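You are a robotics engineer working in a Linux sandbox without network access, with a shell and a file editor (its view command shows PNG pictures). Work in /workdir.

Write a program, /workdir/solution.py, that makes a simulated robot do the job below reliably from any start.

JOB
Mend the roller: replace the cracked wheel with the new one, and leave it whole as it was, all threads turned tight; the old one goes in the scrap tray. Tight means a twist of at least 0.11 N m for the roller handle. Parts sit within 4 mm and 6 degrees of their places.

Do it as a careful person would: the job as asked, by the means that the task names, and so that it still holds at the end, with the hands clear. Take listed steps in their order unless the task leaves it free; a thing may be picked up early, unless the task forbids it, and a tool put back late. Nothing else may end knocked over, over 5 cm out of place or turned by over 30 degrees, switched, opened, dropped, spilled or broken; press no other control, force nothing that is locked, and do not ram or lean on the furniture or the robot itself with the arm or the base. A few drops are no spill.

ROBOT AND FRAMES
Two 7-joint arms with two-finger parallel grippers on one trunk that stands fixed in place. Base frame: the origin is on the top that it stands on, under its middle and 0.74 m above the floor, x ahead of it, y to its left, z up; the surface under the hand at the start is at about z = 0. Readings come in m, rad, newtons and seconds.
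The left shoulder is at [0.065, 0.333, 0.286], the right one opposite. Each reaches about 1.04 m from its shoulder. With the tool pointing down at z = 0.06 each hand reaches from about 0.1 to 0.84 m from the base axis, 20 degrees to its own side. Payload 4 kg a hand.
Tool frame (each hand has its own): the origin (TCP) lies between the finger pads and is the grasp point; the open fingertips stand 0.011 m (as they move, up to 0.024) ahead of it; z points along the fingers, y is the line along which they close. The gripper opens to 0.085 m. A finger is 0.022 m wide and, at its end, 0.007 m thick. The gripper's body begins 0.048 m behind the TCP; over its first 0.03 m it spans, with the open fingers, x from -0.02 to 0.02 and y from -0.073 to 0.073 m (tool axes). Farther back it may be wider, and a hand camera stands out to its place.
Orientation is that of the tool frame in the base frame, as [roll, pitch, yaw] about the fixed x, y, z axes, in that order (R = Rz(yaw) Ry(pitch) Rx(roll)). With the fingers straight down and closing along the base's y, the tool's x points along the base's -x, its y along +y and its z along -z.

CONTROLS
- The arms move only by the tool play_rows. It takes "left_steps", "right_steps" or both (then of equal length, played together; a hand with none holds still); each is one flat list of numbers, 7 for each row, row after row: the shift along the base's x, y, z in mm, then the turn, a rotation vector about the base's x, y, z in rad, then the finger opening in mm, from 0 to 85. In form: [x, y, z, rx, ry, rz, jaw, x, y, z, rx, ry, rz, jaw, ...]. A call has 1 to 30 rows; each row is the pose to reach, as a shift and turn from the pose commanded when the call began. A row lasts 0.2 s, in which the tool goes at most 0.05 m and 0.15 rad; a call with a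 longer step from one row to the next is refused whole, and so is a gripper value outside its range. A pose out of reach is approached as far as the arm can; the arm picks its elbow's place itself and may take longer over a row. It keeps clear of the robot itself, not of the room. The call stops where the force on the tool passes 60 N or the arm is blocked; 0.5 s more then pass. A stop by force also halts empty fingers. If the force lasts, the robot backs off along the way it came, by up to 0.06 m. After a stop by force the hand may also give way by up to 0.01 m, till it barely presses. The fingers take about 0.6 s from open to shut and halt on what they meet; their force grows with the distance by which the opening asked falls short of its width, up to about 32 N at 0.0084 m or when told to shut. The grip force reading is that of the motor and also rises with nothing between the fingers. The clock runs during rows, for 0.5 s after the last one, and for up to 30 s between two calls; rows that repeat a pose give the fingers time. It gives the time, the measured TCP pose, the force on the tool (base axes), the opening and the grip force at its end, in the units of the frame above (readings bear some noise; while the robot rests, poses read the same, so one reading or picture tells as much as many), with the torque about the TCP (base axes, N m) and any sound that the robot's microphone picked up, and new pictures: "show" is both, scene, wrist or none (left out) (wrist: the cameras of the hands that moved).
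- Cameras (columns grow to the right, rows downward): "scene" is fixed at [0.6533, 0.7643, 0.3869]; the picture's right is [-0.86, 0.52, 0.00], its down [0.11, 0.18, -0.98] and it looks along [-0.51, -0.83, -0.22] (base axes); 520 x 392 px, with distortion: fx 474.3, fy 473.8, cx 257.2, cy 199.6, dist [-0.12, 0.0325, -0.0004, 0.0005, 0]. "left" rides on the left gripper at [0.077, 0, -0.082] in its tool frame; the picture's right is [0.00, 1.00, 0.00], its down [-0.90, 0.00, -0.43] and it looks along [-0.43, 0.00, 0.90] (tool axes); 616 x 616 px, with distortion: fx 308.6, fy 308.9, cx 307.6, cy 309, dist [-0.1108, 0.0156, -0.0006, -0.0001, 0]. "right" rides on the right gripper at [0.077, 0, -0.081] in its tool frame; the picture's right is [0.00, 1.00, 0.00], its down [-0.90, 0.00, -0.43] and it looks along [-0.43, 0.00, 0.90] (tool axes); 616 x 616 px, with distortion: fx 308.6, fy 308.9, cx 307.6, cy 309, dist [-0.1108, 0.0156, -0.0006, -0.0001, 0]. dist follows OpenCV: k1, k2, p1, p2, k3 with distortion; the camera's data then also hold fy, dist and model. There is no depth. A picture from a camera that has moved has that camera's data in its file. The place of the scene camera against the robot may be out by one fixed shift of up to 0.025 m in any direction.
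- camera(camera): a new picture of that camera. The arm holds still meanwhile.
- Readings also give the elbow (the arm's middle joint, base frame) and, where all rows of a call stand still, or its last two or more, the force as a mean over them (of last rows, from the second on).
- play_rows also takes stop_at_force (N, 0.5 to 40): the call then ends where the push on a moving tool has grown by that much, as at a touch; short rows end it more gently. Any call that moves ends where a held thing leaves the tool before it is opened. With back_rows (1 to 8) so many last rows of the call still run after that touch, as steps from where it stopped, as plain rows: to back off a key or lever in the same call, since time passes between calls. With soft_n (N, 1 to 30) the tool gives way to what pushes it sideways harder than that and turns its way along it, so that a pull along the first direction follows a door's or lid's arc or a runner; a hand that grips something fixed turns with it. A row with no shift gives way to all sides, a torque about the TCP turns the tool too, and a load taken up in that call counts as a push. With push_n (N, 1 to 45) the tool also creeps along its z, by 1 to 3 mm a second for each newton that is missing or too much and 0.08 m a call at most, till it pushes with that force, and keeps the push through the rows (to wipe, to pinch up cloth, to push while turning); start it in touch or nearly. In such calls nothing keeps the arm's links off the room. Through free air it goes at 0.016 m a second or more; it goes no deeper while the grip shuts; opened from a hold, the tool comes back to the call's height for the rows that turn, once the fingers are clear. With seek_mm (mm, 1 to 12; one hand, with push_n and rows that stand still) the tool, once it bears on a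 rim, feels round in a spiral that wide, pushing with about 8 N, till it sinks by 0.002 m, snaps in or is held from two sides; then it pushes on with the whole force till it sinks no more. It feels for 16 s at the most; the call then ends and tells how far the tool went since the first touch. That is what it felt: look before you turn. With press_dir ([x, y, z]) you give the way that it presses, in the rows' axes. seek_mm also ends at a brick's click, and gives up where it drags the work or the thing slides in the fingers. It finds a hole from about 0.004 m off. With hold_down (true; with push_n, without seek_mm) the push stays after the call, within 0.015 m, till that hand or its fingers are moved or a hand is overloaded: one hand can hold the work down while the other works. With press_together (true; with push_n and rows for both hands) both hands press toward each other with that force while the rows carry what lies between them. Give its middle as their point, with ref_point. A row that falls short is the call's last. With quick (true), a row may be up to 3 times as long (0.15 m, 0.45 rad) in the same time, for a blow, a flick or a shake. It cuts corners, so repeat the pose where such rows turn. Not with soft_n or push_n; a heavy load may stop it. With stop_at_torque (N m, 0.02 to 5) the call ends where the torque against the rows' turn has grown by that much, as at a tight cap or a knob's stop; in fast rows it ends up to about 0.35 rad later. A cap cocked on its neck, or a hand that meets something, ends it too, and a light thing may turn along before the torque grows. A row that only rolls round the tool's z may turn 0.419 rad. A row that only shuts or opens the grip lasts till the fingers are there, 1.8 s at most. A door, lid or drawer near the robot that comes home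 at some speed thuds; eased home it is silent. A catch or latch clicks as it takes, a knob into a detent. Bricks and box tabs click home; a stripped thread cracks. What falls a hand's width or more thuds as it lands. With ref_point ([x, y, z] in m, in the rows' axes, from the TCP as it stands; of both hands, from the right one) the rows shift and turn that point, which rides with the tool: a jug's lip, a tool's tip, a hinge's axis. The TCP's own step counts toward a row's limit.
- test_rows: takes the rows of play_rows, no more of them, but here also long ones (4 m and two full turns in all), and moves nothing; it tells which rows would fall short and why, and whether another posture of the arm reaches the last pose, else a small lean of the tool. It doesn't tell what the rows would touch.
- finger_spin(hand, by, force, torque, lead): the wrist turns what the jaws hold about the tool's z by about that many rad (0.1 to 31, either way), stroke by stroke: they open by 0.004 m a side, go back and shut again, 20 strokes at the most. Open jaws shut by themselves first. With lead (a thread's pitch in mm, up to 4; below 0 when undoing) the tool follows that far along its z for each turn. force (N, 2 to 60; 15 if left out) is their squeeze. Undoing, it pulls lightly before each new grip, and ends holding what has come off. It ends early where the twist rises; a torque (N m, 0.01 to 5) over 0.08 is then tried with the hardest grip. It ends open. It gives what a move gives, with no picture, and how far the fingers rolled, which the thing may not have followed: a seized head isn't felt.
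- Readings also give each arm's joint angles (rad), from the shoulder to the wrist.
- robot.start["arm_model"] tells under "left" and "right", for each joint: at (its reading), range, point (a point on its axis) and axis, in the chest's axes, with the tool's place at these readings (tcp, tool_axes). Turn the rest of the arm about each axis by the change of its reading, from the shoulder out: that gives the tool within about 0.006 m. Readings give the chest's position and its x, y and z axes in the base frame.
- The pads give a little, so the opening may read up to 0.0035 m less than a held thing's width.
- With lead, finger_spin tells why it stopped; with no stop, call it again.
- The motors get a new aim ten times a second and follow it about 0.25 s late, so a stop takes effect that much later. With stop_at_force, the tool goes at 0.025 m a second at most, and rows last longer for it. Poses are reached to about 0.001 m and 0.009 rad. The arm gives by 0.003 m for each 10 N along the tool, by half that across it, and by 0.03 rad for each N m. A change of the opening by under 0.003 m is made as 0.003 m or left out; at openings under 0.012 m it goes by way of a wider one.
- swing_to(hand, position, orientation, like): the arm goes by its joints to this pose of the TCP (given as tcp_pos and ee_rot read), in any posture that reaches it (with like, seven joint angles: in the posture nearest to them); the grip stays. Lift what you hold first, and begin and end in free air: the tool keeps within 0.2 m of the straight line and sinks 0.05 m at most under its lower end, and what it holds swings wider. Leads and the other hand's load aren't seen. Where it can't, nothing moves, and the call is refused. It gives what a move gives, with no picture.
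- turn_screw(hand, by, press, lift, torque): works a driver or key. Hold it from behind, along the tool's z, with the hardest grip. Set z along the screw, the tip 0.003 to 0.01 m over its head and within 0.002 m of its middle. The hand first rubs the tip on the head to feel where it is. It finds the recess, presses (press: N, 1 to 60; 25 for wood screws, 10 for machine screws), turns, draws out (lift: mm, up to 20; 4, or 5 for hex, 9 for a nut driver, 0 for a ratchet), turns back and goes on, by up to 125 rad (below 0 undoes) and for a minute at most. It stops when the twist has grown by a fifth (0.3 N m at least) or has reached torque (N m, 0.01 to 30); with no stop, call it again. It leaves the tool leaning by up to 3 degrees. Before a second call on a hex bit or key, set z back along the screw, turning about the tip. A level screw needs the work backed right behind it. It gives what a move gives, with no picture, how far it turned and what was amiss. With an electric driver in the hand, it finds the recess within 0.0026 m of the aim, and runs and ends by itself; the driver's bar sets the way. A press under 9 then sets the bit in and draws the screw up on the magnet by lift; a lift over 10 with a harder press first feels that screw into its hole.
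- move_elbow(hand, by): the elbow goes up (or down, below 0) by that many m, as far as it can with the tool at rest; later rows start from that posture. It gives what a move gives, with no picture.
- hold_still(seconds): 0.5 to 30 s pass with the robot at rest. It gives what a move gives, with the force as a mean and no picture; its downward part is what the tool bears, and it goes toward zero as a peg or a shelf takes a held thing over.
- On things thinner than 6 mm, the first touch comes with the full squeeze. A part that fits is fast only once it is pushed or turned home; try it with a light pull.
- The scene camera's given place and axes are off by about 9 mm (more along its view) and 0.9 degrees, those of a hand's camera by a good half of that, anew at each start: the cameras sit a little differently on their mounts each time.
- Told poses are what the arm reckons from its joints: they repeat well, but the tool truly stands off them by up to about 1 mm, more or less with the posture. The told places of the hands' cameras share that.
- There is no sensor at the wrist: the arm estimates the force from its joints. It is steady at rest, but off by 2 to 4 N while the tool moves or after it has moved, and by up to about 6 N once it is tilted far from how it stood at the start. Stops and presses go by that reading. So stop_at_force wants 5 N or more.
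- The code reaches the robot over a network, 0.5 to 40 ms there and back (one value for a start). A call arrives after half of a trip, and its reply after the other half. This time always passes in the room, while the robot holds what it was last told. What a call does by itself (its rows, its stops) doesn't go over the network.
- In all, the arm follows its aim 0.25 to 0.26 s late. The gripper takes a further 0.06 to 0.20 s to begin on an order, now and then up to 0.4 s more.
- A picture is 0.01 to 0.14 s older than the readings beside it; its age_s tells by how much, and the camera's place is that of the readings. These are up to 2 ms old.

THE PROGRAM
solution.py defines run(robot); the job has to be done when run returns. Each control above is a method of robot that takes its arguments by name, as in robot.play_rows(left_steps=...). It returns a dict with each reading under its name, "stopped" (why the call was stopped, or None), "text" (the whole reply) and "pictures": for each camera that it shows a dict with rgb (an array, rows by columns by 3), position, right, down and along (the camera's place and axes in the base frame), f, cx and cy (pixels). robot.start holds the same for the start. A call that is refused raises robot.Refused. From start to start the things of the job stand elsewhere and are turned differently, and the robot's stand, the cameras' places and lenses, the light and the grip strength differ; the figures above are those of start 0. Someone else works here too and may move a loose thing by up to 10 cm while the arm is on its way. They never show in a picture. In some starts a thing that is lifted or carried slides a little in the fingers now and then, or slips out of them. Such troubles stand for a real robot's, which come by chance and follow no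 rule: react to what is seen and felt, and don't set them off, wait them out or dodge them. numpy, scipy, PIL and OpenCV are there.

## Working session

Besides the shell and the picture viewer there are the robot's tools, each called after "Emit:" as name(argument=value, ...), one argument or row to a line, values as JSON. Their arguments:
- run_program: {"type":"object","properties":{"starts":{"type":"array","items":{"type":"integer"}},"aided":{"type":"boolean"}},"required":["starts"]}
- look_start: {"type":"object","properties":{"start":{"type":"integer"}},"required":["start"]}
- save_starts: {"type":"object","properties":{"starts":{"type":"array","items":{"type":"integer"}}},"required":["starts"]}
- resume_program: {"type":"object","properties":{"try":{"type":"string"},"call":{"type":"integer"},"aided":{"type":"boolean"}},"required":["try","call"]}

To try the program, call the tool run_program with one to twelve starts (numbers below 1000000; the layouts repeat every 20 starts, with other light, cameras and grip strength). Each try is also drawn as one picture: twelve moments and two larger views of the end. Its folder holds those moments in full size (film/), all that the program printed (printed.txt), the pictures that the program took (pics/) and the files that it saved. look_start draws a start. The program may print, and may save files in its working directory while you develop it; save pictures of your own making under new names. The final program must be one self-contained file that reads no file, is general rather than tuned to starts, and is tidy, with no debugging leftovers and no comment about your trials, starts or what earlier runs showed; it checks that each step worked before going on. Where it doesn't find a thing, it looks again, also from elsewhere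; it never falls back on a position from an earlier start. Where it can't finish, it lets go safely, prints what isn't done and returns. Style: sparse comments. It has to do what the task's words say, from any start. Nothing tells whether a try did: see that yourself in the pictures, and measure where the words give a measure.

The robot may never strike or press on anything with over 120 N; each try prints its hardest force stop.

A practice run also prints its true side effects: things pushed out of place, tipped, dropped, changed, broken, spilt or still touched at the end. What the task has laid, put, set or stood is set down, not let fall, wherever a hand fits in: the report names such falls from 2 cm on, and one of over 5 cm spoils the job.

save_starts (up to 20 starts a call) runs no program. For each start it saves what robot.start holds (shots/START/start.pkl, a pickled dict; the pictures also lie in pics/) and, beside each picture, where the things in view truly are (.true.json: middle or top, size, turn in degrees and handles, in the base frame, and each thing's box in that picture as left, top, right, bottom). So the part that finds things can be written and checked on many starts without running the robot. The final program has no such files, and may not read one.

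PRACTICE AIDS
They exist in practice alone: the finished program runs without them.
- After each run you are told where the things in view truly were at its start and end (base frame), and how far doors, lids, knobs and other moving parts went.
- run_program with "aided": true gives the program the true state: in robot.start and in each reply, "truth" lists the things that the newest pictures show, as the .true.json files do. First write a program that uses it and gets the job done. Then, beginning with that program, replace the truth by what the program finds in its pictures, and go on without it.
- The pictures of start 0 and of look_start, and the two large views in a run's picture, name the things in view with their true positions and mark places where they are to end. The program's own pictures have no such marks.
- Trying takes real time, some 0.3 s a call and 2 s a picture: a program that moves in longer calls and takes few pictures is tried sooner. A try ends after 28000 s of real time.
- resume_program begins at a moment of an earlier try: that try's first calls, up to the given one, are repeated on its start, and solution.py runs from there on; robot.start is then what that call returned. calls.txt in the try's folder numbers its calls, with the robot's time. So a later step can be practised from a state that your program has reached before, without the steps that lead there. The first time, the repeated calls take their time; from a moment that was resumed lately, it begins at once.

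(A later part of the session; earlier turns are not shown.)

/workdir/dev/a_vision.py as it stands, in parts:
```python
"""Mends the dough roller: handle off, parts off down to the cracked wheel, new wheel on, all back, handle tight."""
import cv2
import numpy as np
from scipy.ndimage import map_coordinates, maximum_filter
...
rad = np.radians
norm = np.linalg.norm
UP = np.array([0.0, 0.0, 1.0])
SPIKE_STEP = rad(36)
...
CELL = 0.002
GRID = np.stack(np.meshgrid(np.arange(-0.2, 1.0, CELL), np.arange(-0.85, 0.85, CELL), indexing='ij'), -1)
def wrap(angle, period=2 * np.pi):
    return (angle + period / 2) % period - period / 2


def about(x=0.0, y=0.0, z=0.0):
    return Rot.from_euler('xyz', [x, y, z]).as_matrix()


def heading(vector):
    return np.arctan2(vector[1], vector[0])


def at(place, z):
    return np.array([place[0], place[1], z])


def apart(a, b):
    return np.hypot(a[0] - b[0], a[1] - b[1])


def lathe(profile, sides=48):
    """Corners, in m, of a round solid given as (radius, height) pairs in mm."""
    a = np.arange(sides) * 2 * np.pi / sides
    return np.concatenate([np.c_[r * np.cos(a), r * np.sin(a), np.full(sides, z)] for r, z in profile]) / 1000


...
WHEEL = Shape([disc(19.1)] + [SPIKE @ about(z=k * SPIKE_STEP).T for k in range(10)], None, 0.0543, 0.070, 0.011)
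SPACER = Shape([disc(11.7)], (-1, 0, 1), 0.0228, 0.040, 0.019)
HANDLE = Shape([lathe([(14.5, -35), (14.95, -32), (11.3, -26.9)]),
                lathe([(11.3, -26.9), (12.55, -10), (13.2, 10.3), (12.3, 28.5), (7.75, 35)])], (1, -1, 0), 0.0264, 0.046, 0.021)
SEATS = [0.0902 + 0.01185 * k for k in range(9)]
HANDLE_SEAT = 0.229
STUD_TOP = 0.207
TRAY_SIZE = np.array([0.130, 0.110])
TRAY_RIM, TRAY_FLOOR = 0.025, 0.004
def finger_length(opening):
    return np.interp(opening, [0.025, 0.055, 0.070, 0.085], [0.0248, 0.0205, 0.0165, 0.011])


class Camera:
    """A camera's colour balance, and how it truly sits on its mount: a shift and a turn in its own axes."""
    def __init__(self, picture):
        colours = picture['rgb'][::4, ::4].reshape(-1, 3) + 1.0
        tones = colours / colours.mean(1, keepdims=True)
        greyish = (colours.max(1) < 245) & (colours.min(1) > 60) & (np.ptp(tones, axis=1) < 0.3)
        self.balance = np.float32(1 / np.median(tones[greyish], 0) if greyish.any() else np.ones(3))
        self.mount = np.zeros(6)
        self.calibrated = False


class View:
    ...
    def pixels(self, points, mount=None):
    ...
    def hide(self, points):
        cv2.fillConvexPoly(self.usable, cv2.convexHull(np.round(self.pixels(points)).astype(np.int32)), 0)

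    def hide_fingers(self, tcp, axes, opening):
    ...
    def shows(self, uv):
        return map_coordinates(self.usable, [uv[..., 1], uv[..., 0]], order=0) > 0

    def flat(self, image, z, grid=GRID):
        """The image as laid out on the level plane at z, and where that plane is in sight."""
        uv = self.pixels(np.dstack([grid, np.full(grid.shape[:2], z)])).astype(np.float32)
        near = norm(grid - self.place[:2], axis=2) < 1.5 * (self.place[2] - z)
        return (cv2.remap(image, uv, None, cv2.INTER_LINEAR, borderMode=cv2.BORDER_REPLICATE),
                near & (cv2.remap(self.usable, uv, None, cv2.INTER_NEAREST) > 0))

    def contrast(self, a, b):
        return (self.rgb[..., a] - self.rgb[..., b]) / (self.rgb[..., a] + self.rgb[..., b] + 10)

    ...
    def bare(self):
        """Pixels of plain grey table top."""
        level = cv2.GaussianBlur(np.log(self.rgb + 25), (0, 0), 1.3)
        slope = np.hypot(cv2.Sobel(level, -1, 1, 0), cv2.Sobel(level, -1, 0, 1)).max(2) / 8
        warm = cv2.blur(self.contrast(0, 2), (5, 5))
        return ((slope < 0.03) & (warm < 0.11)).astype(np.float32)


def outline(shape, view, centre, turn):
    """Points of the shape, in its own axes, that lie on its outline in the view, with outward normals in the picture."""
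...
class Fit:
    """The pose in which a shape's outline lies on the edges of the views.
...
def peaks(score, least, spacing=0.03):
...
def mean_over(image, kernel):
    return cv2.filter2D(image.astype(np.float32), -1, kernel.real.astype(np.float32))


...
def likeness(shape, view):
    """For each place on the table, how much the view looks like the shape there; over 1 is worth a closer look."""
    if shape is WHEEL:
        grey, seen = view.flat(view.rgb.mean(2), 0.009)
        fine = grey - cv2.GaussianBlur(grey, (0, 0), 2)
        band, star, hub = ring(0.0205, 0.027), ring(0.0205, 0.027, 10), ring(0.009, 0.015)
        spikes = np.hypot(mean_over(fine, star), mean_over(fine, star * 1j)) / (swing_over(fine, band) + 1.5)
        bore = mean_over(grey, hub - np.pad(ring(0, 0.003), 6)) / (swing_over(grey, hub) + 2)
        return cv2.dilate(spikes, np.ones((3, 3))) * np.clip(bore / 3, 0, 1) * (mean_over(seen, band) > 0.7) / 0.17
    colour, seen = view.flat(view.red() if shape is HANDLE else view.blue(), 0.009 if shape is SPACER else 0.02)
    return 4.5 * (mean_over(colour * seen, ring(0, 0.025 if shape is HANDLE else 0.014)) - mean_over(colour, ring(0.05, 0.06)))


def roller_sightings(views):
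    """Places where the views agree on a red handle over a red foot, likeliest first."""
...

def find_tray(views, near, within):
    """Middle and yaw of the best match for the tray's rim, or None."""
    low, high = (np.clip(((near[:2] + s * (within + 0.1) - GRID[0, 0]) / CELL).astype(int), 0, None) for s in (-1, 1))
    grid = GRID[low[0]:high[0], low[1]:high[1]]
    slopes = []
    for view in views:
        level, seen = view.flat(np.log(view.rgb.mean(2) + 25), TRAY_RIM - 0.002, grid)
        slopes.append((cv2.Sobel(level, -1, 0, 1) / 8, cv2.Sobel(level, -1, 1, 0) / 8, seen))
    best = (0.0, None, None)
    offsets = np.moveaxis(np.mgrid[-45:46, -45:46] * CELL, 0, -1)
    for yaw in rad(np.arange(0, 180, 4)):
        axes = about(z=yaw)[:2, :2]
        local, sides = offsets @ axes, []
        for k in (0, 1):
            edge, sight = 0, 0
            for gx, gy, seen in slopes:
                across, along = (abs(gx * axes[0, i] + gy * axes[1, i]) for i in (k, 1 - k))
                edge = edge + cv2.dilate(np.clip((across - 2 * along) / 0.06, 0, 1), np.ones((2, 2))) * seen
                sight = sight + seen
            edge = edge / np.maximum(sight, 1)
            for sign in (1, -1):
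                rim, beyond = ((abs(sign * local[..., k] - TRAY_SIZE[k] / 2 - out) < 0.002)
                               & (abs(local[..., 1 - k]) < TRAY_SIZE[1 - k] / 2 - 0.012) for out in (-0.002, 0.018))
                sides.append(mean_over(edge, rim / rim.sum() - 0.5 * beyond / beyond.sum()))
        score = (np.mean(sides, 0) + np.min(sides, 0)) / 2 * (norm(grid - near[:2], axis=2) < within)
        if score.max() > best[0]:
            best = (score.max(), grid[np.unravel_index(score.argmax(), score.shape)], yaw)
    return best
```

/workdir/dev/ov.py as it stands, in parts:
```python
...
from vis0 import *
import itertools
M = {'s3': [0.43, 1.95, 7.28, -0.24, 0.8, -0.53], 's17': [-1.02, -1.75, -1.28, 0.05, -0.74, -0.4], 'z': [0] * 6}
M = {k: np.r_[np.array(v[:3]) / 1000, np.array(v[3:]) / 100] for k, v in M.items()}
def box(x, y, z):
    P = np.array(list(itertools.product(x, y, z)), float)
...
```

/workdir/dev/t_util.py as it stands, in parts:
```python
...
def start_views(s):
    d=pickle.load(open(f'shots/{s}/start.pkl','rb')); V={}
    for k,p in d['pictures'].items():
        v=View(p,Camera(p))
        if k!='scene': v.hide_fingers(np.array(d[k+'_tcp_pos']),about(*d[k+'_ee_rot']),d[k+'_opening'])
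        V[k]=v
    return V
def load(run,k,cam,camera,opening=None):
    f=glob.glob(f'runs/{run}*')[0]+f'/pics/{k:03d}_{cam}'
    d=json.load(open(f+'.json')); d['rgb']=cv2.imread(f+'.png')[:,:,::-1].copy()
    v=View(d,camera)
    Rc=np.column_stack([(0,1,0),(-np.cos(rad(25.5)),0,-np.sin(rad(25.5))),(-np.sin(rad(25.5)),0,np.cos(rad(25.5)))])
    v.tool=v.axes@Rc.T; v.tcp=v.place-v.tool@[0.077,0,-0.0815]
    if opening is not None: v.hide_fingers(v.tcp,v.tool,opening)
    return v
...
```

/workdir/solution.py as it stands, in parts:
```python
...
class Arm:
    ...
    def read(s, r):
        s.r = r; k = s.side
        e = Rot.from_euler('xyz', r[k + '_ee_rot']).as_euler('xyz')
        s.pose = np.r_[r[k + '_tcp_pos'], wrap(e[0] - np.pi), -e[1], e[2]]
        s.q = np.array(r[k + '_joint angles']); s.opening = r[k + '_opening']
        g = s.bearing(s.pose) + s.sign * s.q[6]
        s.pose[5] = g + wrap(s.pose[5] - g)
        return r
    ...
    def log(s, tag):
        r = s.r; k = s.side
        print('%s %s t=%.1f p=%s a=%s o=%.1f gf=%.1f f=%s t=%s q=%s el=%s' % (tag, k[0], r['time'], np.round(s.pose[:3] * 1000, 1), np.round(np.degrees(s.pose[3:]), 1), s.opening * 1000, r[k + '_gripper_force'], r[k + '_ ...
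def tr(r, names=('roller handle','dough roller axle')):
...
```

```bash
cd /workdir; cat > dev/b_motion.py <<'E'


class Failed(Exception):
    """A step cannot be finished."""


class Astray(Exception):
    """A part is not where it was taken to be."""


# A hand pose is [x, y, z, roll, tilt, azimuth]: azimuth is the side that the camera is on, tilt raises that side.
def axes_of(poses):
    poses = np.asarray(poses)
    return Rot.from_euler('xyz', poses[..., 3:] * (1, -1, 1) + (np.pi, 0, 0)).as_matrix()


def pose_of(place, axes):
    roll, pitch, yaw = Rot.from_matrix(axes).as_euler('xyz')
    return np.r_[place, wrap(roll - np.pi), -pitch, yaw]


def raised(pose, z):
    return np.r_[pose[:2], z, pose[3:]]


def moved(pose, shift):
    return np.r_[pose[:3] + shift, pose[3:]]


def level(angle):
    return np.array([np.cos(angle), np.sin(angle), 0.0])


def circle(count):
    return np.arange(count) * 2 * np.pi / count


def column(place, radius, top, bottom=-1.0):
    return [place[0], place[1], radius, bottom, top]


def gaps(balls, columns):
    """Distance from each ball (x, y, z, radius) to the nearest upright column."""
    balls, columns = balls[..., None, :], np.asarray(columns)
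    beside = np.hypot(balls[..., 0] - columns[:, 0], balls[..., 1] - columns[:, 1]) - columns[:, 2]
    over = np.maximum(balls[..., 2] - columns[:, 4], columns[:, 3] - balls[..., 2])
    outside = np.hypot(np.maximum(beside, 0), np.maximum(over, 0)) + np.minimum(np.maximum(beside, over), 0)
    return (outside - balls[..., 3]).min(-1)


def between(start, way, step, turn):
    poses = []
    for end in way:
        count = int(max(1, np.ceil(norm((end - start)[:3]) / step), np.ceil(norm((end - start)[3:]) / turn)))
        poses += [start + (end - start) * k / count for k in range(1, count + 1)]
        start = end
    return np.array(poses)


class Arm:
    UPPER, FORE, HAND = 0.421, 0.314, 0.3095
    LENS, LENS_PITCH = np.array([0.077, 0.0, -0.082]), rad(25.5)

    def __init__(self, robot, side, room):
        self.robot, self.side, self.room = robot, side, room
        model = robot.start['arm_model'][side]
        self.shoulder = np.add(robot.start['chest position'], model['point'][1])
        self.sense = -np.sign(np.dot(model['axis'][6], model['tool_axes'][2]))
        self.camera = Camera(robot.start['pictures'][side])
        self.jaw, self.load = 0.085, None
        self.read(robot.start)

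    def bearing(self, pose):
        return heading(pose[:3] - self.HAND * axes_of(pose)[:, 2] - self.shoulder)

    def unwound(self, pose, roll=0.0):
        middle = self.bearing(pose) + roll
        return np.r_[pose[:5], middle + wrap(pose[5] - middle)]

    def read(self, reply):
        self.axes = about(*reply[self.side + '_ee_rot'])
        self.pose = self.unwound(pose_of(reply[self.side + '_tcp_pos'], self.axes),
                                 self.sense * reply[self.side + '_joint angles'][6])
        self.opening, self.elbow = reply[self.side + '_opening'], np.array(reply[self.side + '_elbow'])
        return reply.get('stopped') or ''

    def view(self, picture):
        view = View(picture, self.camera)
        view.hide_fingers(self.pose[:3], self.axes, self.opening)
        return view

    def look(self):
        self.rows([self.pose])
        return self.view(self.robot.camera(camera=self.side)['pictures'][self.side])

    def joints(self, poses):
        """Wrist and raised elbow for each pose, and how near it comes to the arm's limits (inf: beyond them)."""
        along = axes_of(poses)[:, :, 2]
        wrist = poses[:, :3] - self.HAND * along
        out = wrist - self.shoulder
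        span, bearing = norm(out, axis=1), np.arctan2(out[:, 1], out[:, 0])
        rise = np.arcsin(out[:, 2] / span) + np.arccos(
            np.clip((self.UPPER ** 2 + span ** 2 - self.FORE ** 2) / (2 * self.UPPER * span), -1, 1))
        elbow = self.shoulder + self.UPPER * np.c_[np.cos(rise) * np.cos(bearing), np.cos(rise) * np.sin(bearing), np.sin(rise)]
        bend = np.arccos(np.clip(((wrist - elbow) * along).sum(1) / norm(wrist - elbow, axis=1), -1, 1))
        roll = abs(poses[:, 5] - bearing)
        strain = 20 * np.maximum(abs(span - 0.49) - 0.21, 0) + 3 * np.maximum(bend - 1.8, 0) + 0.3 * (roll / 2) ** 4
        beyond = (span < 0.245) | (span > 0.727) | (bend > 2.02) | (roll > 2.85) | (abs(bearing) > 2.2)
        return wrist, elbow, np.where(beyond, np.inf, strain)

    def balls(self, poses, opening=None):
        """The hand, the forearm and the load as balls (x, y, z, radius); the first five are camera and gripper body."""
        opening = opening or (self.load.shape.width if self.load else max(self.jaw, self.opening))
        gap, tip = opening / 2, finger_length(opening)
        local = [(0.08, 0, -0.095, 0.03), (0.05, 0, -0.12, 0.025), (0, 0, -0.085, 0.04)]
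        local += [(0, side * (0.6 * gap + 0.028), -0.05, 0.02) for side in (1, -1)]
        local += [(0, side * (gap + 0.01), tip - 0.035, 0.015) for side in (1, -1)]
        local += [(x, side * (gap + 0.004), tip - 0.005, 0.005) for side in (1, -1) for x in (0.006, -0.006)]
        local += [(0, 0, -back, 0.047) for back in np.arange(0.13, 0.32, 0.045)]
        if self.load:
            shape = self.load.shape
            rim = lathe([(1000 * shape.radius, 1000 * z) for z in (-shape.half, shape.half)], 8)
            local += [(*point, 0.001) for point in self.load.offset + rim @ self.load.attitude.T]
        local = np.array(local)
        wrist, elbow, _ = self.joints(poses)
        centres = np.concatenate([poses[:, None, :3] + local[:, :3] @ axes_of(poses).transpose(0, 2, 1),
                                  np.linspace(wrist, elbow, 6, axis=1)[:, 1:]], 1)
        return np.dstack([centres, np.tile(np.r_[local[:, 3], [0.05] * 5], (len(poses), 1))])

    def steps(self, poses):
        turns = Rot.from_matrix(axes_of(poses) @ self.axes.T).as_rotvec()
        rows = np.c_[(np.array(poses)[:, :3] - self.pose[:3]) * 1000, turns, np.full(len(poses), self.jaw * 1000)]
        return {self.side + '_steps': rows.ravel().tolist()}

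    def allowed(self, way):
        poses = between(self.pose, way, 0.4, 0.7)
        try:
            return 'every row is in reach' in self.robot.test_rows(**self.steps(poses))['text']
        except self.robot.Refused:
            return False

    def route(self, goal, columns):
        """The lowest clear way to the goal: up, across and down."""
        lowest = max(self.pose[2], goal[2], 0.25 if apart(self.pose, goal) > 0.13 else 0)
        needed = min(0.02, gaps(self.balls(np.array([self.pose, goal])), columns).min()) - 0.003
        for swerve in (0, 0.1, -0.1):
            for z in lowest + np.array([0, 0.03, 0.06, 0.1, 0.16, 0.22]):
                middle = raised((self.pose + goal) / 2, z)
                way = [raised(self.pose, z), moved(middle, swerve * level(self.bearing(middle))), raised(goal, z), goal]
                poses = between(self.pose, way, 0.015, 0.12)
                free = np.isfinite(self.joints(poses)[2]) | (norm(poses - self.pose, axis=1) < 0.05)
                if free.all() and gaps(self.balls(poses), columns).min() > needed:
                    return way
        return None

    def ranked(self, options, ignore=None, opening=None):
        """Options are (cost, poses, ...). Those that the hand has reach and room for, best first."""
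        if not options:
            return []
        ways = np.array([option[1] for option in options])
        count, length = ways.shape[:2]
        middle = np.array([self.bearing(way[0]) for way in ways])
        ways[:, :, 5] += (middle + wrap(ways[:, 0, 5] - middle) - ways[:, 0, 5])[:, None]
        poses = ways.reshape(-1, 6)
        balls = self.balls(poses, opening)
        gap = np.minimum(gaps(balls, self.room.columns(self, ignore)).min(1), (balls[:, :5, 2] - balls[:, :5, 3]).min(1) * 3)
        cost = self.joints(poses)[2] + np.where(gap < 0.001, np.inf, 40 * np.maximum(0.025 - gap, 0))
        cost = (cost + self.room.risk(balls)).reshape(count, length).max(1) + 0.08 * abs(ways[:, 0, 5] - self.pose[5])
        cost += [option[0] for option in options]
        return [(cost[i], ways[i], *options[i][2:]) for i in np.argsort(cost) if np.isfinite(cost[i])]

    def reach(self, options, ignore=None, opening=None):
        """Goes to the first pose of the best option that works, and gives that option; None if none does."""
        tested = 0
        for option in self.ranked(options, ignore, opening)[:40]:
            way = self.route(option[1][0], self.room.columns(self))
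            if way is None:
                continue
            if self.allowed(way + list(option[1][1:])) and self.go(*way):
                return option
            tested += 1
            if tested == 12:
                break
        return None

    def rows(self, poses, **stops):
        stopped = self.read(self.robot.play_rows(**self.steps(poses), **stops))
        if self.load and 'left the tool' in stopped:
            self.read(self.robot.hold_still(seconds=1.0))
        if self.load and self.opening < 0.012:
            part, self.load = self.load, None
            part.centre = self.pose[:3].copy()
            raise Astray(f'the {part.name} slipped from the fingers')
        return stopped

    def go(self, *way, step=0.035, touch=None):
        """Moves through the poses, with touch only until it meets something; tells whether it arrived."""
        way = [np.r_[pose[:5], self.pose[5] + wrap(pose[5] - self.pose[5])] for pose in way] if touch else way
        poses = between(self.pose, way, step, 0.13)
        for i in range(0, len(poses), 22):
            stopped = self.rows(poses[i:i + 22], **({'stop_at_force': touch} if touch else {}))
            if stopped or norm((self.pose - poses[i:i + 22][-1])[:3]) > 0.006:
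                return False
        return abs(wrap(self.pose[3:] - poses[-1][3:])).max() < 0.06

    def settle(self, pose):
        for _ in range(3):
            if norm((self.pose - pose)[:3]) > 0.0004 or norm((self.pose - pose)[3:]) > 0.008:
                self.go(pose, step=0.02)
        return norm((self.pose - pose)[:3]) < 0.002

    def lift(self, z):
        if self.pose[2] < z:
            self.go(raised(self.pose, z), step=0.015)

    def set_jaw(self, opening):
        self.jaw = opening
        for _ in range(3):
            before = self.opening
            self.rows([self.pose] * 2)
            if abs(self.opening - opening) < 0.003 or (opening == 0 and abs(self.opening - before) < 0.001):
                break

    def straighten(self):
        if norm(self.elbow - self.joints(self.pose[None])[1][0]) > 0.09:
            self.read(self.robot.move_elbow(hand=self.side, by=0.3))


class Part:
    def __init__(self, name, shape, seat, cracked=False):
        self.name, self.shape, self.seat, self.cracked = name, shape, seat, cracked
        self.centre, self.turn, self.on_axle = None, np.eye(3), False
        self.offset, self.attitude = None, None

    @property
    def lying(self):
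        return abs(self.turn[2, 2]) < 0.7

    def take(self, fit, on_axle):
        self.centre, self.turn, self.on_axle = fit.centre, fit.turn, on_axle

    def corners(self, margin=1.0):
        return self.centre + margin * self.shape.corners @ self.turn.T


class Room:
    """What is known to stand where, and how much of the table has been seen to be bare."""

    def __init__(self):
        self.arms, self.parts, self.axle, self.tray = [], [], None, None
        self.bare = np.zeros(GRID.shape[:2], bool)
        self.space = np.zeros(GRID.shape[:2], np.float32)
        self.open = np.zeros(GRID.shape[:2], bool)

    def learn(self, view):
        bare, seen = view.flat(view.bare(), 0.0)
        self.bare |= cv2.erode(np.uint8((bare > 0.9) & seen), np.ones((5, 5))) > 0
        _, labels = cv2.connectedComponents(np.uint8(self.bare), connectivity=4)
        around = norm(GRID - self.axle[:2], axis=2)
        sizes = np.bincount(labels[around < 0.2])
        table = np.isin(labels, np.flatnonzero(sizes > 1000)) & self.bare
        self.space = cv2.distanceTransform(np.uint8(table), cv2.DIST_L2, 3) * CELL
        home = (abs(GRID[..., 0] - 0.28) < 0.3) & (abs(GRID[..., 1]) < 0.46)
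        self.open = home | (around < 0.33) | (cv2.dilate(np.uint8(self.space > 0.05), np.ones((11, 11))) > 0)

    @staticmethod
    def value(chart, places):
        cells = (np.asarray(places)[..., :2] - GRID[0, 0]) / CELL
        return map_coordinates(chart.astype(np.float32), [np.atleast_1d(cells[..., k]) for k in (0, 1)], order=0)

    def risk(self, balls):
        """Cost of having the hand low over what was not seen to be bare, or anywhere that a wall might be."""
        hand = balls[:, :5]
        low = np.maximum(hand[..., 3] - self.value(self.space, hand), 0) * (hand[..., 2] - hand[..., 3] < 0.27)
        return 8 * low.sum(1) + 3 * (self.value(self.open, balls[:, [0, 2, 15]]) == 0).any(1)

    def trunk(self):
        columns = [column((0, 0), 0.05, 0.045)] + [column(arm.shoulder, 0.055, 0.35) for arm in self.arms]
        columns += [column((x, 0), 0.032, 0.1) for x in (0.045, 0.0, -0.045, -0.09)]
        return columns + [column((-0.26 * (z - 0.1), 0), 0.03, z + 0.03, z - 0.03) for z in np.arange(0.13, 0.7, 0.06)]

    def columns(self, mover=None, ignore=None):
        columns = self.trunk() + [column(self.axle, 0.058, 0.046)]
        if ignore is None or not ignore.on_axle:
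            columns += [column(self.axle, 0.029, 0.192), column(self.axle, 0.006, STUD_TOP)]
        for part in self.parts:
            if part.centre is not None and part is not ignore and not any(arm.load is part for arm in self.arms) \
                    and not (part.on_axle and ignore and ignore.on_axle):
                radius = max(part.shape.radius, part.shape.half) if part.lying else part.shape.radius
                columns.append(column(part.centre, radius, part.corners()[:, 2].max()))
        if self.tray:
            edge = np.array([(s, t)[::k] for s in (-1, 1) for t in np.linspace(-1, 1, 9) for k in (1, -1)]) * (TRAY_SIZE / 2 - 0.003)
            columns += [column(place, 0.005, TRAY_RIM) for place in self.tray[0] + edge @ about(z=self.tray[1])[:2, :2].T]
        for arm in self.arms:
            if mover and arm is not mover:
                columns += [column(ball, ball[3] + 0.01, ball[2] + ball[3], ball[2] - ball[3]) for ball in arm.balls(arm.pose[None])[0]]
        return columns

    def in_tray(self, place, margin):
        return bool(self.tray) and (abs((place[:2] - self.tray[0]) @ about(z=self.tray[1])[:2, :2]) < TRAY_SIZE / 2 - margin).all()
E
cat > dev/c_job.py <<'E'


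FOUND = 0.5
WHEEL_TURNS = [about(z=a) for a in rad(np.arange(0, 36, 3))]


class Job:
    def __init__(self, robot):
        self.robot, self.room = robot, Room()
        self.room.arms = self.arms = [Arm(robot, side, self.room) for side in ('left', 'right')]
        self.main, self.lean, self.yaw = None, np.zeros(3), 0.0
        self.handle = Part('handle', HANDLE, HANDLE_SEAT)
        self.stack = [Part('spacer', SPACER, z) if k % 2 else Part('wheel', WHEEL, z) for k, z in enumerate(SEATS)]
        self.left_to_do = ['find the roller and the parts']

    def mend(self):
        self.find_roller()
        cracked = self.read_stack()
        level_of = self.stack.index(cracked)
        new = Part('new wheel', WHEEL, cracked.seat)
        above = self.stack[level_of + 1:]
        self.locate_tray(self.room.axle, 0.4)
        self.search(new, self.room.axle)
        self.room.parts.append(new)
        steps = [(f'take off the {part.name}', self.park, part) for part in [self.handle] + above[::-1]]
        steps += [('put the cracked wheel in the tray', self.scrap, cracked)]
        steps += [(f'put on the {part.name}', self.mount, part) for part in [new] + above]
        steps += [('screw the handle on tight', self.screw_on, self.handle)]
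        for k, (_, step, part) in enumerate(steps):
            self.left_to_do = [text for text, _, _ in steps[k:]]
            self.persist(step, part)
        self.left_to_do = []

    def persist(self, step, part):
        for _ in range(7):
            try:
                return step(part)
            except Astray as trouble:
                print(f'{trouble}; looking again')
                self.recover(part)
        raise Failed(f'the {part.name} went astray too often')

    # Choosing and placing the arms

    def other(self, arm):
        return self.arms[1 - self.arms.index(arm)]

    def use(self, arm, place):
        """Gets the other hand out of the way of work between the roller and the place."""
        idle = self.other(arm)
        lane = np.concatenate([np.linspace(start[:2], place[:2], 6) for start in (arm.shoulder, self.room.axle)]
                              + [np.linspace(arm.shoulder[:2], self.room.axle[:2], 6)])

        def crowding(pose):
            return 12 * max(0, 0.36 - norm(lane - pose[:2], axis=1).min()) + 3 * max(0, 0.5 - apart(pose, self.room.axle))

        options = []
        for bearing in rad(np.arange(-90, 91, 10)):
            for radius in (0.26, 0.32, 0.42):
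                for side in (-2.4, 2.4):
                    pose = np.r_[at(idle.shoulder + radius * level(bearing), 0.42), 0, 0, bearing + side]
                    options.append((crowding(pose) + 0.2 * abs(bearing), [pose]))
        best = idle.ranked(options)
        if best and (crowding(idle.pose) > crowding(best[0][1][0]) + 0.4 or idle.pose[2] < 0.3):
            idle.reach(options)
        return arm

    def viewpoints(self, arm, target, height, avoid=None):
        options = []
        outward = heading(target[:2] - arm.shoulder[:2])
        for slant, side in [(0, 0)] + [(slant, side) for slant in (0.35, 0.7) for side in circle(6)]:
            lens = at(target, height) - slant * (height - target[2]) * level(outward + side)
            ray = np.c_[np.linspace(target + 0.03 * UP, lens, 16)[1:], np.zeros(15)]
            cost = slant + 40 * max(0, 0.025 - gaps(ray, self.room.columns(arm)).min())
            cost += 3 * (avoid is not None and apart(lens, avoid) < 0.1)
            for azimuth in circle(12):
                for tilt in rad([0, 15, 30]):
                    axes = axes_of([0, 0, 0, 0, tilt, azimuth])
                    ahead = (target - lens) @ axes
                    pitch = np.arctan2(-ahead[0], ahead[2]) - arm.LENS_PITCH
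                    if -0.5 < pitch < -0.05 and abs(ahead[1] / ahead[2]) < 0.75:
                        options.append((cost + 0.5 * abs(pitch + 0.25), [np.r_[lens - axes @ arm.LENS, 0, tilt, azimuth]]))
        return options

    def view_of(self, arm, target, height=0.42, avoid=None):
        """A picture of the target from above the things on the table, or None if the hand cannot get there."""
        if arm.jaw and arm.jaw < 0.07:
            arm.set_jaw(0.085)
        if arm.reach(self.viewpoints(arm, target, height, avoid)) is None:
            return None
        return self.without_known(arm, arm.look())

    def without_known(self, arm, view):
        if arm.load:
            view.hide(arm.pose[:3] + (arm.load.offset + 1.25 * arm.load.shape.corners @ arm.load.attitude.T) @ arm.axes.T)
        return view

    def sweep(self, near, within):
        """Views of the table, spreading out from a place."""
        targets = [at(near, 0) + (x, y, 0) for x in np.arange(-4, 5) * 0.2 for y in np.arange(-4, 5) * 0.2]
        for target in sorted(targets, key=lambda t: apart(t, near) + 0.3 * apart(t, self.main.pose)):
            close = norm(GRID - target[:2], axis=2) < 0.14
            if apart(target, near) > within or (apart(target, near) > 0.01 and not self.room.space[close].max(initial=0) > 0.02):
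                continue
            for arm in (self.main, self.other(self.main)):
                best = arm.ranked(self.viewpoints(arm, target, 0.42))
                view = self.view_of(self.use(arm, target), target) if best and best[0][0] < 3 else None
                if view:
                    self.room.learn(view)
                    yield arm, view
                    break

    # Finding things

    def find_roller(self):
        start = self.robot.start['pictures']
        self.views = [arm.view(start[arm.side]) for arm in self.arms]
        scene = View(start['scene'], Camera(start['scene']))
        tried = []
        for turn in range(6):
            guesses = [g for g in roller_sightings(self.views + [scene]) if all(apart(g, t) > 0.03 for t in tried)]
            self.room.axle = at(guesses[0], 0) if guesses else np.array([0.35, 0.0, 0.0])
            self.main = min(self.arms, key=lambda arm: abs(apart(arm.shoulder, self.room.axle) - 0.45))
            for view in self.views:
                self.room.learn(view)
            if guesses and self.measure_roller():
                return
            tried += guesses[:1]
            arm = self.arms[turn % 2]
            target = at(arm.shoulder + 0.3 * level((turn // 2 - 1) * 0.8), 0.15)
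            self.views += filter(None, [self.view_of(arm, target, 0.5)])
        raise Failed('the roller was not found')

    def measure_roller(self):
        """Fits the handle from several sides, which also tells how the hand's camera truly sits."""
        arm = self.use(self.main, self.room.axle)
        self.handle.centre, self.handle.on_axle, self.room.parts = at(self.room.axle, HANDLE_SEAT), True, [self.handle]
        for _ in range(2):
            view = self.view_of(arm, self.handle.centre, 0.46)
            seen = [g for g in roller_sightings([view]) if apart(g, self.room.axle) < 0.2] if view else []
            if not seen:
                return False
            self.room.axle, before = at(seen[0], 0), self.room.axle
            self.handle.centre = at(self.room.axle, HANDLE_SEAT)
            if apart(before, self.room.axle) < 0.03:
                break
        self.main = min(self.arms, key=lambda arm: abs(apart(arm.shoulder, self.room.axle) - 0.45))
        views = [view] if arm is self.main else []
        arm = self.use(self.main, self.room.axle)
        outward, fit = heading(self.room.axle - arm.shoulder), None
        for plan in (((0.33, 30, 0), (0.305, 0, -80), (0.305, 0, 80)), ((0.27, 0, 40), (0.27, 25, -40), (0.28, 0, -130))):
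            for z, tilt, side in plan:
                options = [(abs(turn) / 60 + abs(lean) / 20 + 10 * back,
                            [np.r_[at(self.room.axle - back * level(outward), z), 0, rad(tilt + lean), outward + rad(side + turn)]])
                           for turn in range(-60, 61, 15) for lean in (-15, 0, 15) for back in (0, 0.03) if z > 0.3 or not back]
                if arm.reach(options):
                    views.append(arm.look())
            arm.camera.mount = np.zeros(6)
            fit = Fit(HANDLE, views, self.handle.centre, [np.eye(3)], [0.01, 0.01, 0.0003, 0.005, 0.005, 1e-4], 0.02, True) \
                if len(views) > 2 else None
            if not fit or fit.quality < 0.6:
                return False
            self.handle.take(fit, True)
            self.room.axle = at(fit.centre, 0)
        arm.camera.mount, arm.camera.calibrated = fit.mount, True
        self.close_views = views
        self.views += views
        for view in views:
            self.room.learn(view)
        return True

    def read_stack(self):
        """Measures how the spikes are turned, and picks out the cracked wheel by its brown colour."""
        for view in self.close_views:
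            view.hide(self.handle.corners(1.05))
        fit = Fit(WHEEL, self.close_views, self.axle_at(SEATS[-1]), WHEEL_TURNS, [0.001, 0.001, 0.001, 0.005, 0.005, 0.1], 0.001)
        if fit.quality < 0.35:
            raise Failed('the wheels on the roller were not made out')
        self.yaw = fit.yaw
        spikes = np.array([level(self.yaw + k * SPIKE_STEP) for k in range(10)])
        brownness = {}
        for part in self.stack:
            part.centre, part.turn, part.on_axle = self.axle_at(part.seat), about(z=self.yaw), True
            if part.shape is WHEEL:
                tones = [0.0]
                for view in self.close_views:
                    toward = (view.place - part.centre) / norm(view.place - part.centre)
                    uv = view.pixels(part.centre + 0.002 * UP + 0.023 * spikes[spikes @ toward > 0.15])
                    tones += list(map_coordinates(view.contrast(0, 2), [uv[:, 1], uv[:, 0]], order=1)[view.shows(uv)])
                brownness[part] = np.mean(tones)
        cracked = max(brownness, key=brownness.get)
        if brownness[cracked] < 0.1:
            raise Failed('no cracked wheel was seen')
        cracked.name, cracked.cracked = 'cracked wheel', True
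        self.room.parts += self.stack
        return cracked

    def axle_at(self, z):
        return at(self.room.axle + self.lean * (z - 0.025), z)

    def locate_tray(self, near, within):
        found = find_tray(self.views, near, within)
        views = self.sweep(near, within + 0.2)
        while found is None:
            _, view = next(views, (None, None))
            if view is None:
                raise Failed('the scrap tray was not found')
            found = find_tray([view], view.place, 0.25)
        self.room.tray = found

    def fit_resting(self, part, views, place, slack, known=False):
        """The best fit of a part at rest on the table near the place; a handle or spacer may lie on its side."""
        shape, calibrate = part.shape, not views[0].camera.calibrated and len(views) > 1
        floor = TRAY_FLOOR if self.room.in_tray(place, 0.01) else 0.0
        guesses = [(shape.half, WHEEL_TURNS if shape is WHEEL else [np.eye(3)], [slack, slack, 0.0005, 0.03, 0.03, 0.1])]
        if shape is not WHEEL:
            guesses.append((shape.radius - 0.001 * (shape is HANDLE), [about(y=np.pi / 2, z=a) for a in circle(36)],
                            [0.0005, slack, slack, 0.2, 0.04, 0.001]))
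        fits = []
        for z, turns, spread in guesses:
            if not fits or not known or fits[0].quality < 0.85:
                fits.append(Fit(shape, views, at(place, floor + z), turns, spread, slack, calibrate))
        fit = max(fits, key=lambda f: f.quality)
        if shape is WHEEL:
            uv = views[0].pixels(fit.centre + lathe([(13, 6)], 16) @ fit.turn.T, fit.mount)
            brown = np.median(map_coordinates(views[0].contrast(0, 2), [uv[:, 1], uv[:, 0]], order=1)) > 0.18
            fit.quality *= brown == part.cracked
        return fit

    def search(self, part, near):
        """Finds a loose part: a sighting counts once a second view, from elsewhere, agrees with it."""
        part.centre, part.on_axle = None, False
        recent = [(self.main, view) for view in self.views if view.camera is self.main.camera]
        self.views = []
        for arm, view in itertools.chain(recent, self.sweep(near, 0.75)):
            for guess in peaks(likeness(part.shape, view), 1)[:6]:
                if apart(guess, self.room.axle) < 0.045 or gaps(np.r_[guess, 0.01, 0], self.room.trunk()) < 0:
                    continue
                fit = self.fit_resting(part, [view], guess, 0.02 if part.shape is HANDLE else 0.006)
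                if fit.quality < FOUND or any(other.shape is part.shape and other.centre is not None and not other.on_axle
                                              and apart(other.centre, fit.centre) < 0.018 for other in self.room.parts):
                    continue
                second = self.view_of(self.use(arm, fit.centre), at(fit.centre, 0), avoid=view.place)
                fit = self.fit_resting(part, [view, second], fit.centre, 0.006 if arm.camera.calibrated else 0.015) if second else fit
                if fit.quality >= FOUND:
                    self.room.learn(second or view)
                    return part.take(fit, False)
        raise Failed(f'the {part.name} was not found')

    def fit_on_axle(self, part, views, z):
        fit = Fit(part.shape, views, self.axle_at(z), WHEEL_TURNS if part.shape is WHEEL else [np.eye(3)],
                  [0.002, 0.002, 0.003 if part.shape is HANDLE or len(views) > 1 else 0.0003, 0.02, 0.02, 0.1], 0.003)
        fit.quality *= apart(fit.centre, self.room.axle) < 0.0035
        return fit

    def see_on_axle(self, part, view):
        fit = self.fit_on_axle(part, [view], part.centre[2] if part.shape is HANDLE or not self.seated(part) else part.seat)
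        if fit.quality >= FOUND:
            part.take(fit, True)
            self.lean = at(fit.centre - self.room.axle, 0) / (fit.centre[2] - 0.025)
        return fit.quality >= FOUND

    def seated(self, part):
        return part.on_axle and abs(part.centre[2] - part.seat) < 0.0025

    def inspect_axle(self, part):
        """Looks from two sides whether the part is on the axle, and how high."""
        arm, views = self.use(self.main, self.room.axle), []
        part.centre, part.on_axle = self.axle_at(part.seat), True
        z = 0.30 if part.shape is HANDLE else 0.26
        for _ in range(2):
            options = [(2.0 * (bool(views) and abs(wrap(azimuth - arm.pose[5])) < 1.3), [np.r_[at(self.room.axle, z), 0, tilt, azimuth]])
                       for azimuth in circle(18) for tilt in (0, 0.2)]
            if arm.reach(options):
                views.append(arm.look())
        if not views:
            raise Failed('the roller is out of reach')
        fit = self.fit_on_axle(part, views, part.seat)
        if fit.quality < 0.65:
            heights = np.arange(part.seat + 0.004, STUD_TOP + part.shape.half + 0.005, 0.004)
            fit = max([fit] + [self.fit_on_axle(part, views, z) for z in heights], key=lambda f: f.quality)
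        part.on_axle = fit.quality >= FOUND and fit.centre[2] > part.seat - 0.004
        if part.on_axle:
            part.take(fit, True)
            self.lean = at(fit.centre - self.room.axle, 0) / (fit.centre[2] - 0.025)
        else:
            part.centre = None
        return part.on_axle

    def recover(self, part):
        near = self.room.axle if part.centre is None else part.centre
        part.centre = None
        for arm in self.arms:
            if arm.pose[2] < 0.3 and arm.jaw < 0.085:
                arm.set_jaw(0.085 if arm.pose[2] > 0.06 else max(arm.jaw, part.shape.jaw))
                arm.lift(0.29 if apart(arm.pose, self.room.axle) < 0.06 else 0.1)
        if apart(near, self.room.axle) > 0.06 or not self.inspect_axle(part):
            self.search(part, near)

    # Picking up and setting down

    def grasps(self, part):
        """Options of [above, grip, lifted] poses: across two pairs of spikes for a wheel, slanted where that is needed."""
        shape, axis = part.shape, part.turn[:, 2]
        if part.lying:
            azimuths, tilts = heading(axis) + circle(2), (45, 35)
            azimuths = azimuths[1:] if shape is HANDLE else azimuths
        else:
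            azimuths = heading(part.turn[:, 0]) + circle(10) if shape is WHEEL else circle(20)
            deep = part.centre[2] + shape.depth < STUD_TOP - 0.045
            tilts = ((32,) if deep else (0,)) if part.on_axle else (0, 6, -6, 11, -11)
        floor = part.centre[2] - (0.019 if shape is WHEEL else 0.0045) if part.on_axle and shape is not HANDLE else \
            TRAY_FLOOR * self.room.in_tray(part.centre, 0.01) + 0.0008
        options = []
        for azimuth in azimuths:
            for tilt in rad(tilts):
                depth = max(0.0 if part.lying else shape.depth,
                            finger_length(shape.width) + (floor - part.centre[2] + 0.011 * abs(np.sin(tilt))) / np.cos(tilt))
                pose = np.r_[part.centre, 0, tilt, azimuth]
                pose = moved(pose, -depth * axes_of(pose)[:, 2])
                top = max(pose[2] + 0.035, STUD_TOP + 0.04) if part.on_axle else pose[2] + 0.075
                options.append((3 * abs(tilt - rad(tilts[0])), [raised(pose, top), pose]))
        return options

    def can_grasp(self, arm, part):
        return bool(arm.ranked(self.grasps(part), part, part.shape.jaw))

    def approach(self, arm, part, options=None):
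        """Brings the open hand down round the part, after a fresh look from just above it."""
        self.use(arm, part.centre).straighten()
        arm.jaw = max(arm.jaw, part.shape.jaw) if arm.jaw else part.shape.jaw
        way = None
        for _ in range(4):
            chosen = arm.reach((options or self.grasps)(part), part, part.shape.jaw)
            if chosen is None:
                return False
            if way is not None and norm((chosen[1][1] - way[1])[:3]) < 0.006:
                way = chosen[1]
                break
            way = chosen[1]
            if part.on_axle:
                seen = self.see_on_axle(part, arm.look())
            else:
                if not arm.camera.calibrated:
                    self.calibrate(arm, part)
                fit = self.fit_resting(part, [arm.look()], part.centre, 0.012, known=not part.lying)
                seen = fit.quality >= FOUND
                if seen:
                    part.take(fit, False)
            if not seen:
                raise Astray(f'the {part.name} is not where it was')
        arm.set_jaw(part.shape.jaw)
        arm.go(raised(way[1], way[1][2] + 0.033))
        if not arm.go(way[1], step=0.005, touch=7) and arm.pose[2] > way[1][2] + 0.003:
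            raise Astray(f'the fingers met something above the {part.name}')
        return True

    def calibrate(self, arm, part):
        views, start = [arm.look()], arm.pose
        for side, rise in ((1.2, 0.0), (-1.2, 0.02), (0.0, 0.1)):
            options = [(abs(turn), [np.r_[start[:2], start[2] + rise, 0, start[4], start[5] + side + turn]])
                       for turn in np.linspace(-0.8, 0.8, 9)]
            if arm.reach(options):
                views.append(arm.look())
        fit = self.fit_resting(part, views, part.centre, 0.018)
        if fit.quality < FOUND or len(views) < 2:
            raise Astray(f'the {part.name} is not where it was')
        arm.camera.mount, arm.camera.calibrated = fit.mount, True
        part.take(fit, False)
        arm.reach(self.grasps(part), part, part.shape.jaw)

    def hold(self, arm, part):
        part.offset = (part.centre - arm.pose[:3]) @ arm.axes * (1, 0, 1)
        part.attitude, arm.load, arm.jaw = arm.axes.T @ part.turn, part, 0.0

    def pick(self, arm, part):
        if not self.approach(arm, part):
            return False
        arm.set_jaw(0.0)
        if abs(arm.opening - part.shape.width) > 0.0032:
            arm.set_jaw(part.shape.jaw)
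            raise Astray(f'the {part.name} was not gripped squarely')
        self.hold(arm, part)
        if part.on_axle:
            self.draw_off(arm, part)
        else:
            arm.lift(arm.pose[2] + 0.04)
        return True

    def draw_off(self, arm, part):
        clear = arm.pose[2] + STUD_TOP + 0.016 + part.shape.half - part.centre[2]
        for _ in range(3):
            if arm.go(raised(arm.pose, clear), step=0.005, touch=12):
                part.on_axle = False
                return
        self.let_go(arm)
        raise Astray(f'the {part.name} stuck on the axle')

    def let_go(self, arm):
        part, arm.load = arm.load, None
        part.centre, part.turn = arm.pose[:3] + arm.axes @ part.offset, arm.axes @ part.attitude
        arm.set_jaw(min(0.085, part.shape.width + 0.016))

    def placings(self, arm, spots, floor):
        """Options of [above, down] poses that bring the load, nearly upright, down onto the floor at one of the spots."""
        part, options = arm.load, []
        tip = finger_length(part.shape.width)
        points = np.r_[part.offset + part.shape.corners @ part.attitude.T, [(x, 0, tip) for x in (-0.011, 0.011)]]
        axis = part.attitude[:, 2] * (1 if part.shape is HANDLE else np.sign(part.attitude[0, 2] - part.attitude[2, 2]))
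        upright = np.arctan2(axis[0], -axis[2])
        most = rad(2 if part.shape is HANDLE else 36)
        for tilt in np.r_[upright, rad([0, 12, -12, 24, -24, 32])]:
            lean = np.arccos(min(1.0, abs((axes_of([0, 0, 0, 0, tilt, 0]) @ axis)[2])))
            for azimuth in circle(12) if lean < most or tilt == upright else []:
                axes = axes_of([0, 0, 0, 0, tilt, azimuth])
                z = floor - (points @ axes.T)[:, 2].min()
                for cost, spot in spots:
                    pose = np.r_[at(at(spot, 0) - axes @ part.offset, z), 0, tilt, azimuth]
                    options.append((cost + (1 if part.cracked else 4) * lean, [raised(pose, max(0.25, z + 0.21)), pose], spot))
        return options

    def free_spots(self, arms):
        """Bare places near the roller, well apart from everything, that all the given arms reach with ease."""
        spots = GRID[::8, ::8].reshape(-1, 2)
        spots = spots[norm(spots - self.room.axle[:2], axis=1) < 0.42]
        space = self.room.value(self.room.space, spots)
        gap = gaps(np.c_[spots, np.full(len(spots), 0.01), np.zeros(len(spots))], self.room.columns())
        cost = 4 * norm(spots - self.room.axle[:2], axis=1) + 20 * np.maximum(0.1 - space, 0) + 25 * np.maximum(0.095 - gap, 0)
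        for arm in arms:
            cost += 30 * np.maximum(abs(norm(spots - arm.shoulder[:2], axis=1) - 0.48) - 0.17, 0)
        cost[(space < 0.045) | (gap < 0.055) | [self.room.in_tray(spot, 0) for spot in spots]] = np.inf
        return [(cost[i], spots[i]) for i in np.argsort(cost)[:14] if np.isfinite(cost[i])]

    def lower(self, arm, pose, early):
        """Sets the load down by touch and lets go, unless it is stopped too early."""
        arm.go(raised(pose, pose[2] + 0.025), step=0.025)
        arm.go(raised(pose, pose[2] - 0.0005), step=0.003, touch=6)
        if norm((arm.pose - pose)[:3]) > early:
            arm.lift(pose[2] + 0.1)
            return False
        part = arm.load
        self.let_go(arm)
        part.centre[2] = pose[2] * 0 + part.shape.half
        part.turn = about(z=heading(part.turn[:, 0]))
        arm.lift(pose[2] + 0.075)
        return True

    def set_down(self, arm, *also):
        for _ in range(6):
            chosen = arm.reach(self.placings(arm, self.free_spots([arm, *also]), 0.0))
            if chosen is None:
                break
            _, (_, pose), spot = chosen
            view = self.without_known(arm, arm.look())
            bare, seen = view.flat(view.bare(), 0.0)
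            patch = norm(GRID - spot, axis=2) < 0.042
            if (seen & patch & (bare < 0.5)).sum() < 40 and self.lower(arm, pose, 0.012):
                return
            self.room.bare[patch] = False
            self.room.space = np.minimum(self.room.space, np.maximum(norm(GRID - spot, axis=2) - 0.03, 0))
        raise Failed(f'no free place for the {arm.load.name}')

    def fetch(self, part):
        """Ends with the part upright in the main hand; the other hand brings it if it lies beyond that one's reach."""
        for _ in range(5):
            arm = next((a for a in (self.main, self.other(self.main)) if self.can_grasp(a, part) and self.pick(a, part)), None)
            if arm is None:
                break
            if arm is self.main and not part.lying:
                return
            self.set_down(arm, self.main)
        raise Failed(f'the {part.name} is out of reach')

    # The steps of the job

    def park(self, part):
        if part.on_axle:
            if part is self.handle:
                self.unscrew()
            elif not self.pick(self.main, part):
                raise Failed(f'the {part.name} is out of reach')
            self.set_down(self.main)

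    def spin(self, by, torque):
        """Twists the handle from a wrist angle that leaves room for the strokes; gives why it stopped."""
        def with_strokes(part):
            return [(cost, way + [way[1] - np.r_[np.zeros(5), np.sign(by) * sweep] for sweep in (0.7, 1.4, 2.1)])
                    for cost, way in self.grasps(part)]

        arm = self.main
        if not self.approach(arm, self.handle, with_strokes):
            raise Failed('the handle is out of reach')
        stopped = arm.read(self.robot.finger_spin(hand=arm.side, by=by, force=20, lead=1.25 * np.sign(by), torque=torque))
        if 'still held' not in stopped:
            arm.set_jaw(HANDLE.jaw)
            arm.lift(self.handle.centre[2] + 0.056)
        return stopped

    def unscrew(self):
        arm, handle = self.main, self.handle
        for _ in range(8):
            if 'still held' in self.spin(-12.6, 0.5):
                handle.centre = arm.pose[:3] - HANDLE.depth * UP
                self.hold(arm, handle)
                arm.set_jaw(0.0)
                self.draw_off(arm, handle)
                return self.check_grip(arm, arm.look())
        raise Failed('the handle does not come off')

    def check_grip(self, arm, view):
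        """Measures how the load sits in the fingers; tells whether it is held well enough to be threaded."""
        part, shape = arm.load, arm.load.shape
        turn = arm.axes @ part.attitude
        off = wrap(heading(turn.T @ arm.axes[:, 0]), SPIKE_STEP if shape is WHEEL else 1e-6) - heading(turn.T @ arm.axes[:, 0])
        turns = [turn @ about(z=-off) @ about(y=pitch) for pitch in rad([0, -10, 10, -20, 20])]
        fit = Fit(shape, [view], arm.pose[:3] + arm.axes @ part.offset, turns, [0.004, 0.0007, 0.004, 0.04, 0.1, 0.06], 0.008)
        if fit.quality >= 0.6:
            part.offset, part.attitude = (fit.centre - arm.pose[:3]) @ arm.axes, arm.axes.T @ fit.turn
        return fit.quality >= 0.6 and abs(part.attitude[2, 2]) > np.cos(rad(17))

    def tray_placings(self, arm):
        centre, yaw = self.room.tray
        shifts = [np.array([x, y]) for x in (0, -0.02, 0.02) for y in (0, -0.012, 0.012)]
        return self.placings(arm, [(25 * norm(s), centre + about(z=yaw)[:2, :2] @ s) for s in shifts], TRAY_FLOOR)

    def scrap(self, part):
        for _ in range(5):
            arms = sorted(self.arms, key=lambda a: abs(apart(a.shoulder, self.room.tray[0]) - 0.42) - 0.1 * (a is self.main))
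            arm = next((a for a in ([self.main] if part.on_axle else arms) if self.can_grasp(a, part) and self.pick(a, part)), None)
            if arm is None:
                if self.room.in_tray(part.centre, 0.02):
                    return
                break
            if self.drop_off(arm):
                fit = self.fit_resting(part, [arm.look()], part.centre, 0.015)
                if fit.quality < FOUND or not self.room.in_tray(fit.centre, 0.022):
                    raise Astray('the cracked wheel does not lie in the tray')
                return part.take(fit, False)
            self.set_down(arm, self.other(arm))
        raise Failed('the cracked wheel or the tray is out of reach')

    def drop_off(self, arm):
        """Lays the load in the tray, after a fresh look at where the tray stands."""
        for _ in range(3):
            if apart(arm.shoulder, self.room.tray[0]) > 0.74 and arm is self.main:
                return False
            centre = at(self.room.tray[0], 0)
            view = self.view_of(self.use(arm, centre), centre, 0.38)
            found = find_tray([view], centre, 0.14) if view else None
            if found is None:
                return False
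            self.room.tray = found
            chosen = arm.reach(self.tray_placings(arm))
            if chosen is None:
                return False
            view = self.without_known(arm, arm.look())
            found = find_tray([view], centre, 0.14)
            if (found is None or apart(found[0], self.room.tray[0]) < 0.012) and self.lower(arm, chosen[1][1], 0.008):
                return True
        return False

    def threadings(self, part, nudge):
        """Options of [beside, over, entered, home] poses that hold the load upright, spikes in line, over the axle."""
        options = []
        for angle in self.yaw + circle(10) if part.shape is WHEEL else circle(20):
            axes = about(z=angle) @ part.attitude.T

            def holding(centre):
                return pose_of(centre - axes @ part.offset, axes)

            top = self.axle_at(STUD_TOP) + nudge + part.shape.half * UP
            over, entered = holding(top + 0.005 * UP), holding(top - 0.0075 * UP)
            home = holding(at(self.room.axle, part.seat + 0.0003)) if part.shape is not HANDLE else entered
            beside = moved(over, 0.014 * UP - 0.05 * level(over[5]))
            options.append((0.0, [beside, moved(over, 0.014 * UP), over, entered, raised(home, max(home[2], STUD_TOP - 0.044))]))
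        return options

    def thread(self, part):
        """Slides the held part onto the axle and lets go; tells whether it went on."""
        arm = self.use(self.main, self.room.axle)
        below = max((p for p in self.room.parts if p.on_axle), key=lambda p: p.seat)
        reach = 0.0013 if part.shape is HANDLE else 0.0022
        nudges = [np.zeros(3)] * 2 + [size * reach * level(a + size / 2) for size in (1, 2) for a in circle(6)]
        for nudge in nudges:
            part.on_axle = False
            if arm.reach(self.threadings(part, nudge), below) is None:
                return False
            view = arm.look()
            if not self.check_grip(arm, view):
                return False
            self.see_on_axle(below, self.without_known(arm, view))
            options = self.threadings(part, nudge)
            options = [(2 * abs(wrap(way[1][5] - arm.pose[5])), way[1:]) for _, way in options]
            chosen = arm.reach(options, below)
            if chosen is None:
                return False
            above, over, entered, home = chosen[1]
            if arm.settle(over):
                arm.go(entered, step=0.002, touch=6)
            if arm.pose[2] < entered[2] + 0.003:
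                part.on_axle = True
                if part.shape is not HANDLE:
                    arm.go(home, step=0.004, touch=7)
                self.let_go(arm)
                arm.lift(above[2] + (0.01 if part.shape is HANDLE else 0.0))
                return True
            arm.go(above, step=0.008)
        return False

    def put_on(self, part):
        for _ in range(3):
            self.fetch(part)
            if self.thread(part):
                if not self.inspect_axle(part):
                    part.centre = self.room.axle
                    raise Astray(f'the {part.name} did not stay on the axle')
                return
            self.set_down(self.main)
        raise Failed(f'the {part.name} does not go onto the axle')

    def in_place(self, part):
        return self.seated(part) and (part.shape is not WHEEL or abs(wrap(heading(part.turn[:, 0]) - self.yaw, SPIKE_STEP)) < rad(3))

    def mount(self, part):
        for _ in range(4):
            if self.in_place(part):
                return
            if part.on_axle:
                self.park(part)
            self.put_on(part)
        raise Failed(f'the {part.name} does not sit in its place')

    def screw_on(self, handle):
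        for _ in range(3):
            if not handle.on_axle:
                self.put_on(handle)
            for _ in range(6):
                if 'twist' in self.spin(12.6, 0.33) and 'twist' in self.spin(2.0, 0.33):
                    if not self.inspect_axle(handle):
                        raise Astray('the handle is not on the axle')
                    if handle.centre[2] < handle.seat + 0.0012:
                        return
                    break
            self.park(handle)
        raise Failed('the handle does not turn tight')

    def withdraw(self):
        for arm in self.arms:
            try:
                if arm.load:
                    self.set_down(arm)
            except (Failed, Astray):
                pass
            if arm.load:
                arm.go(raised(arm.pose, 0.02), step=0.005, touch=6)
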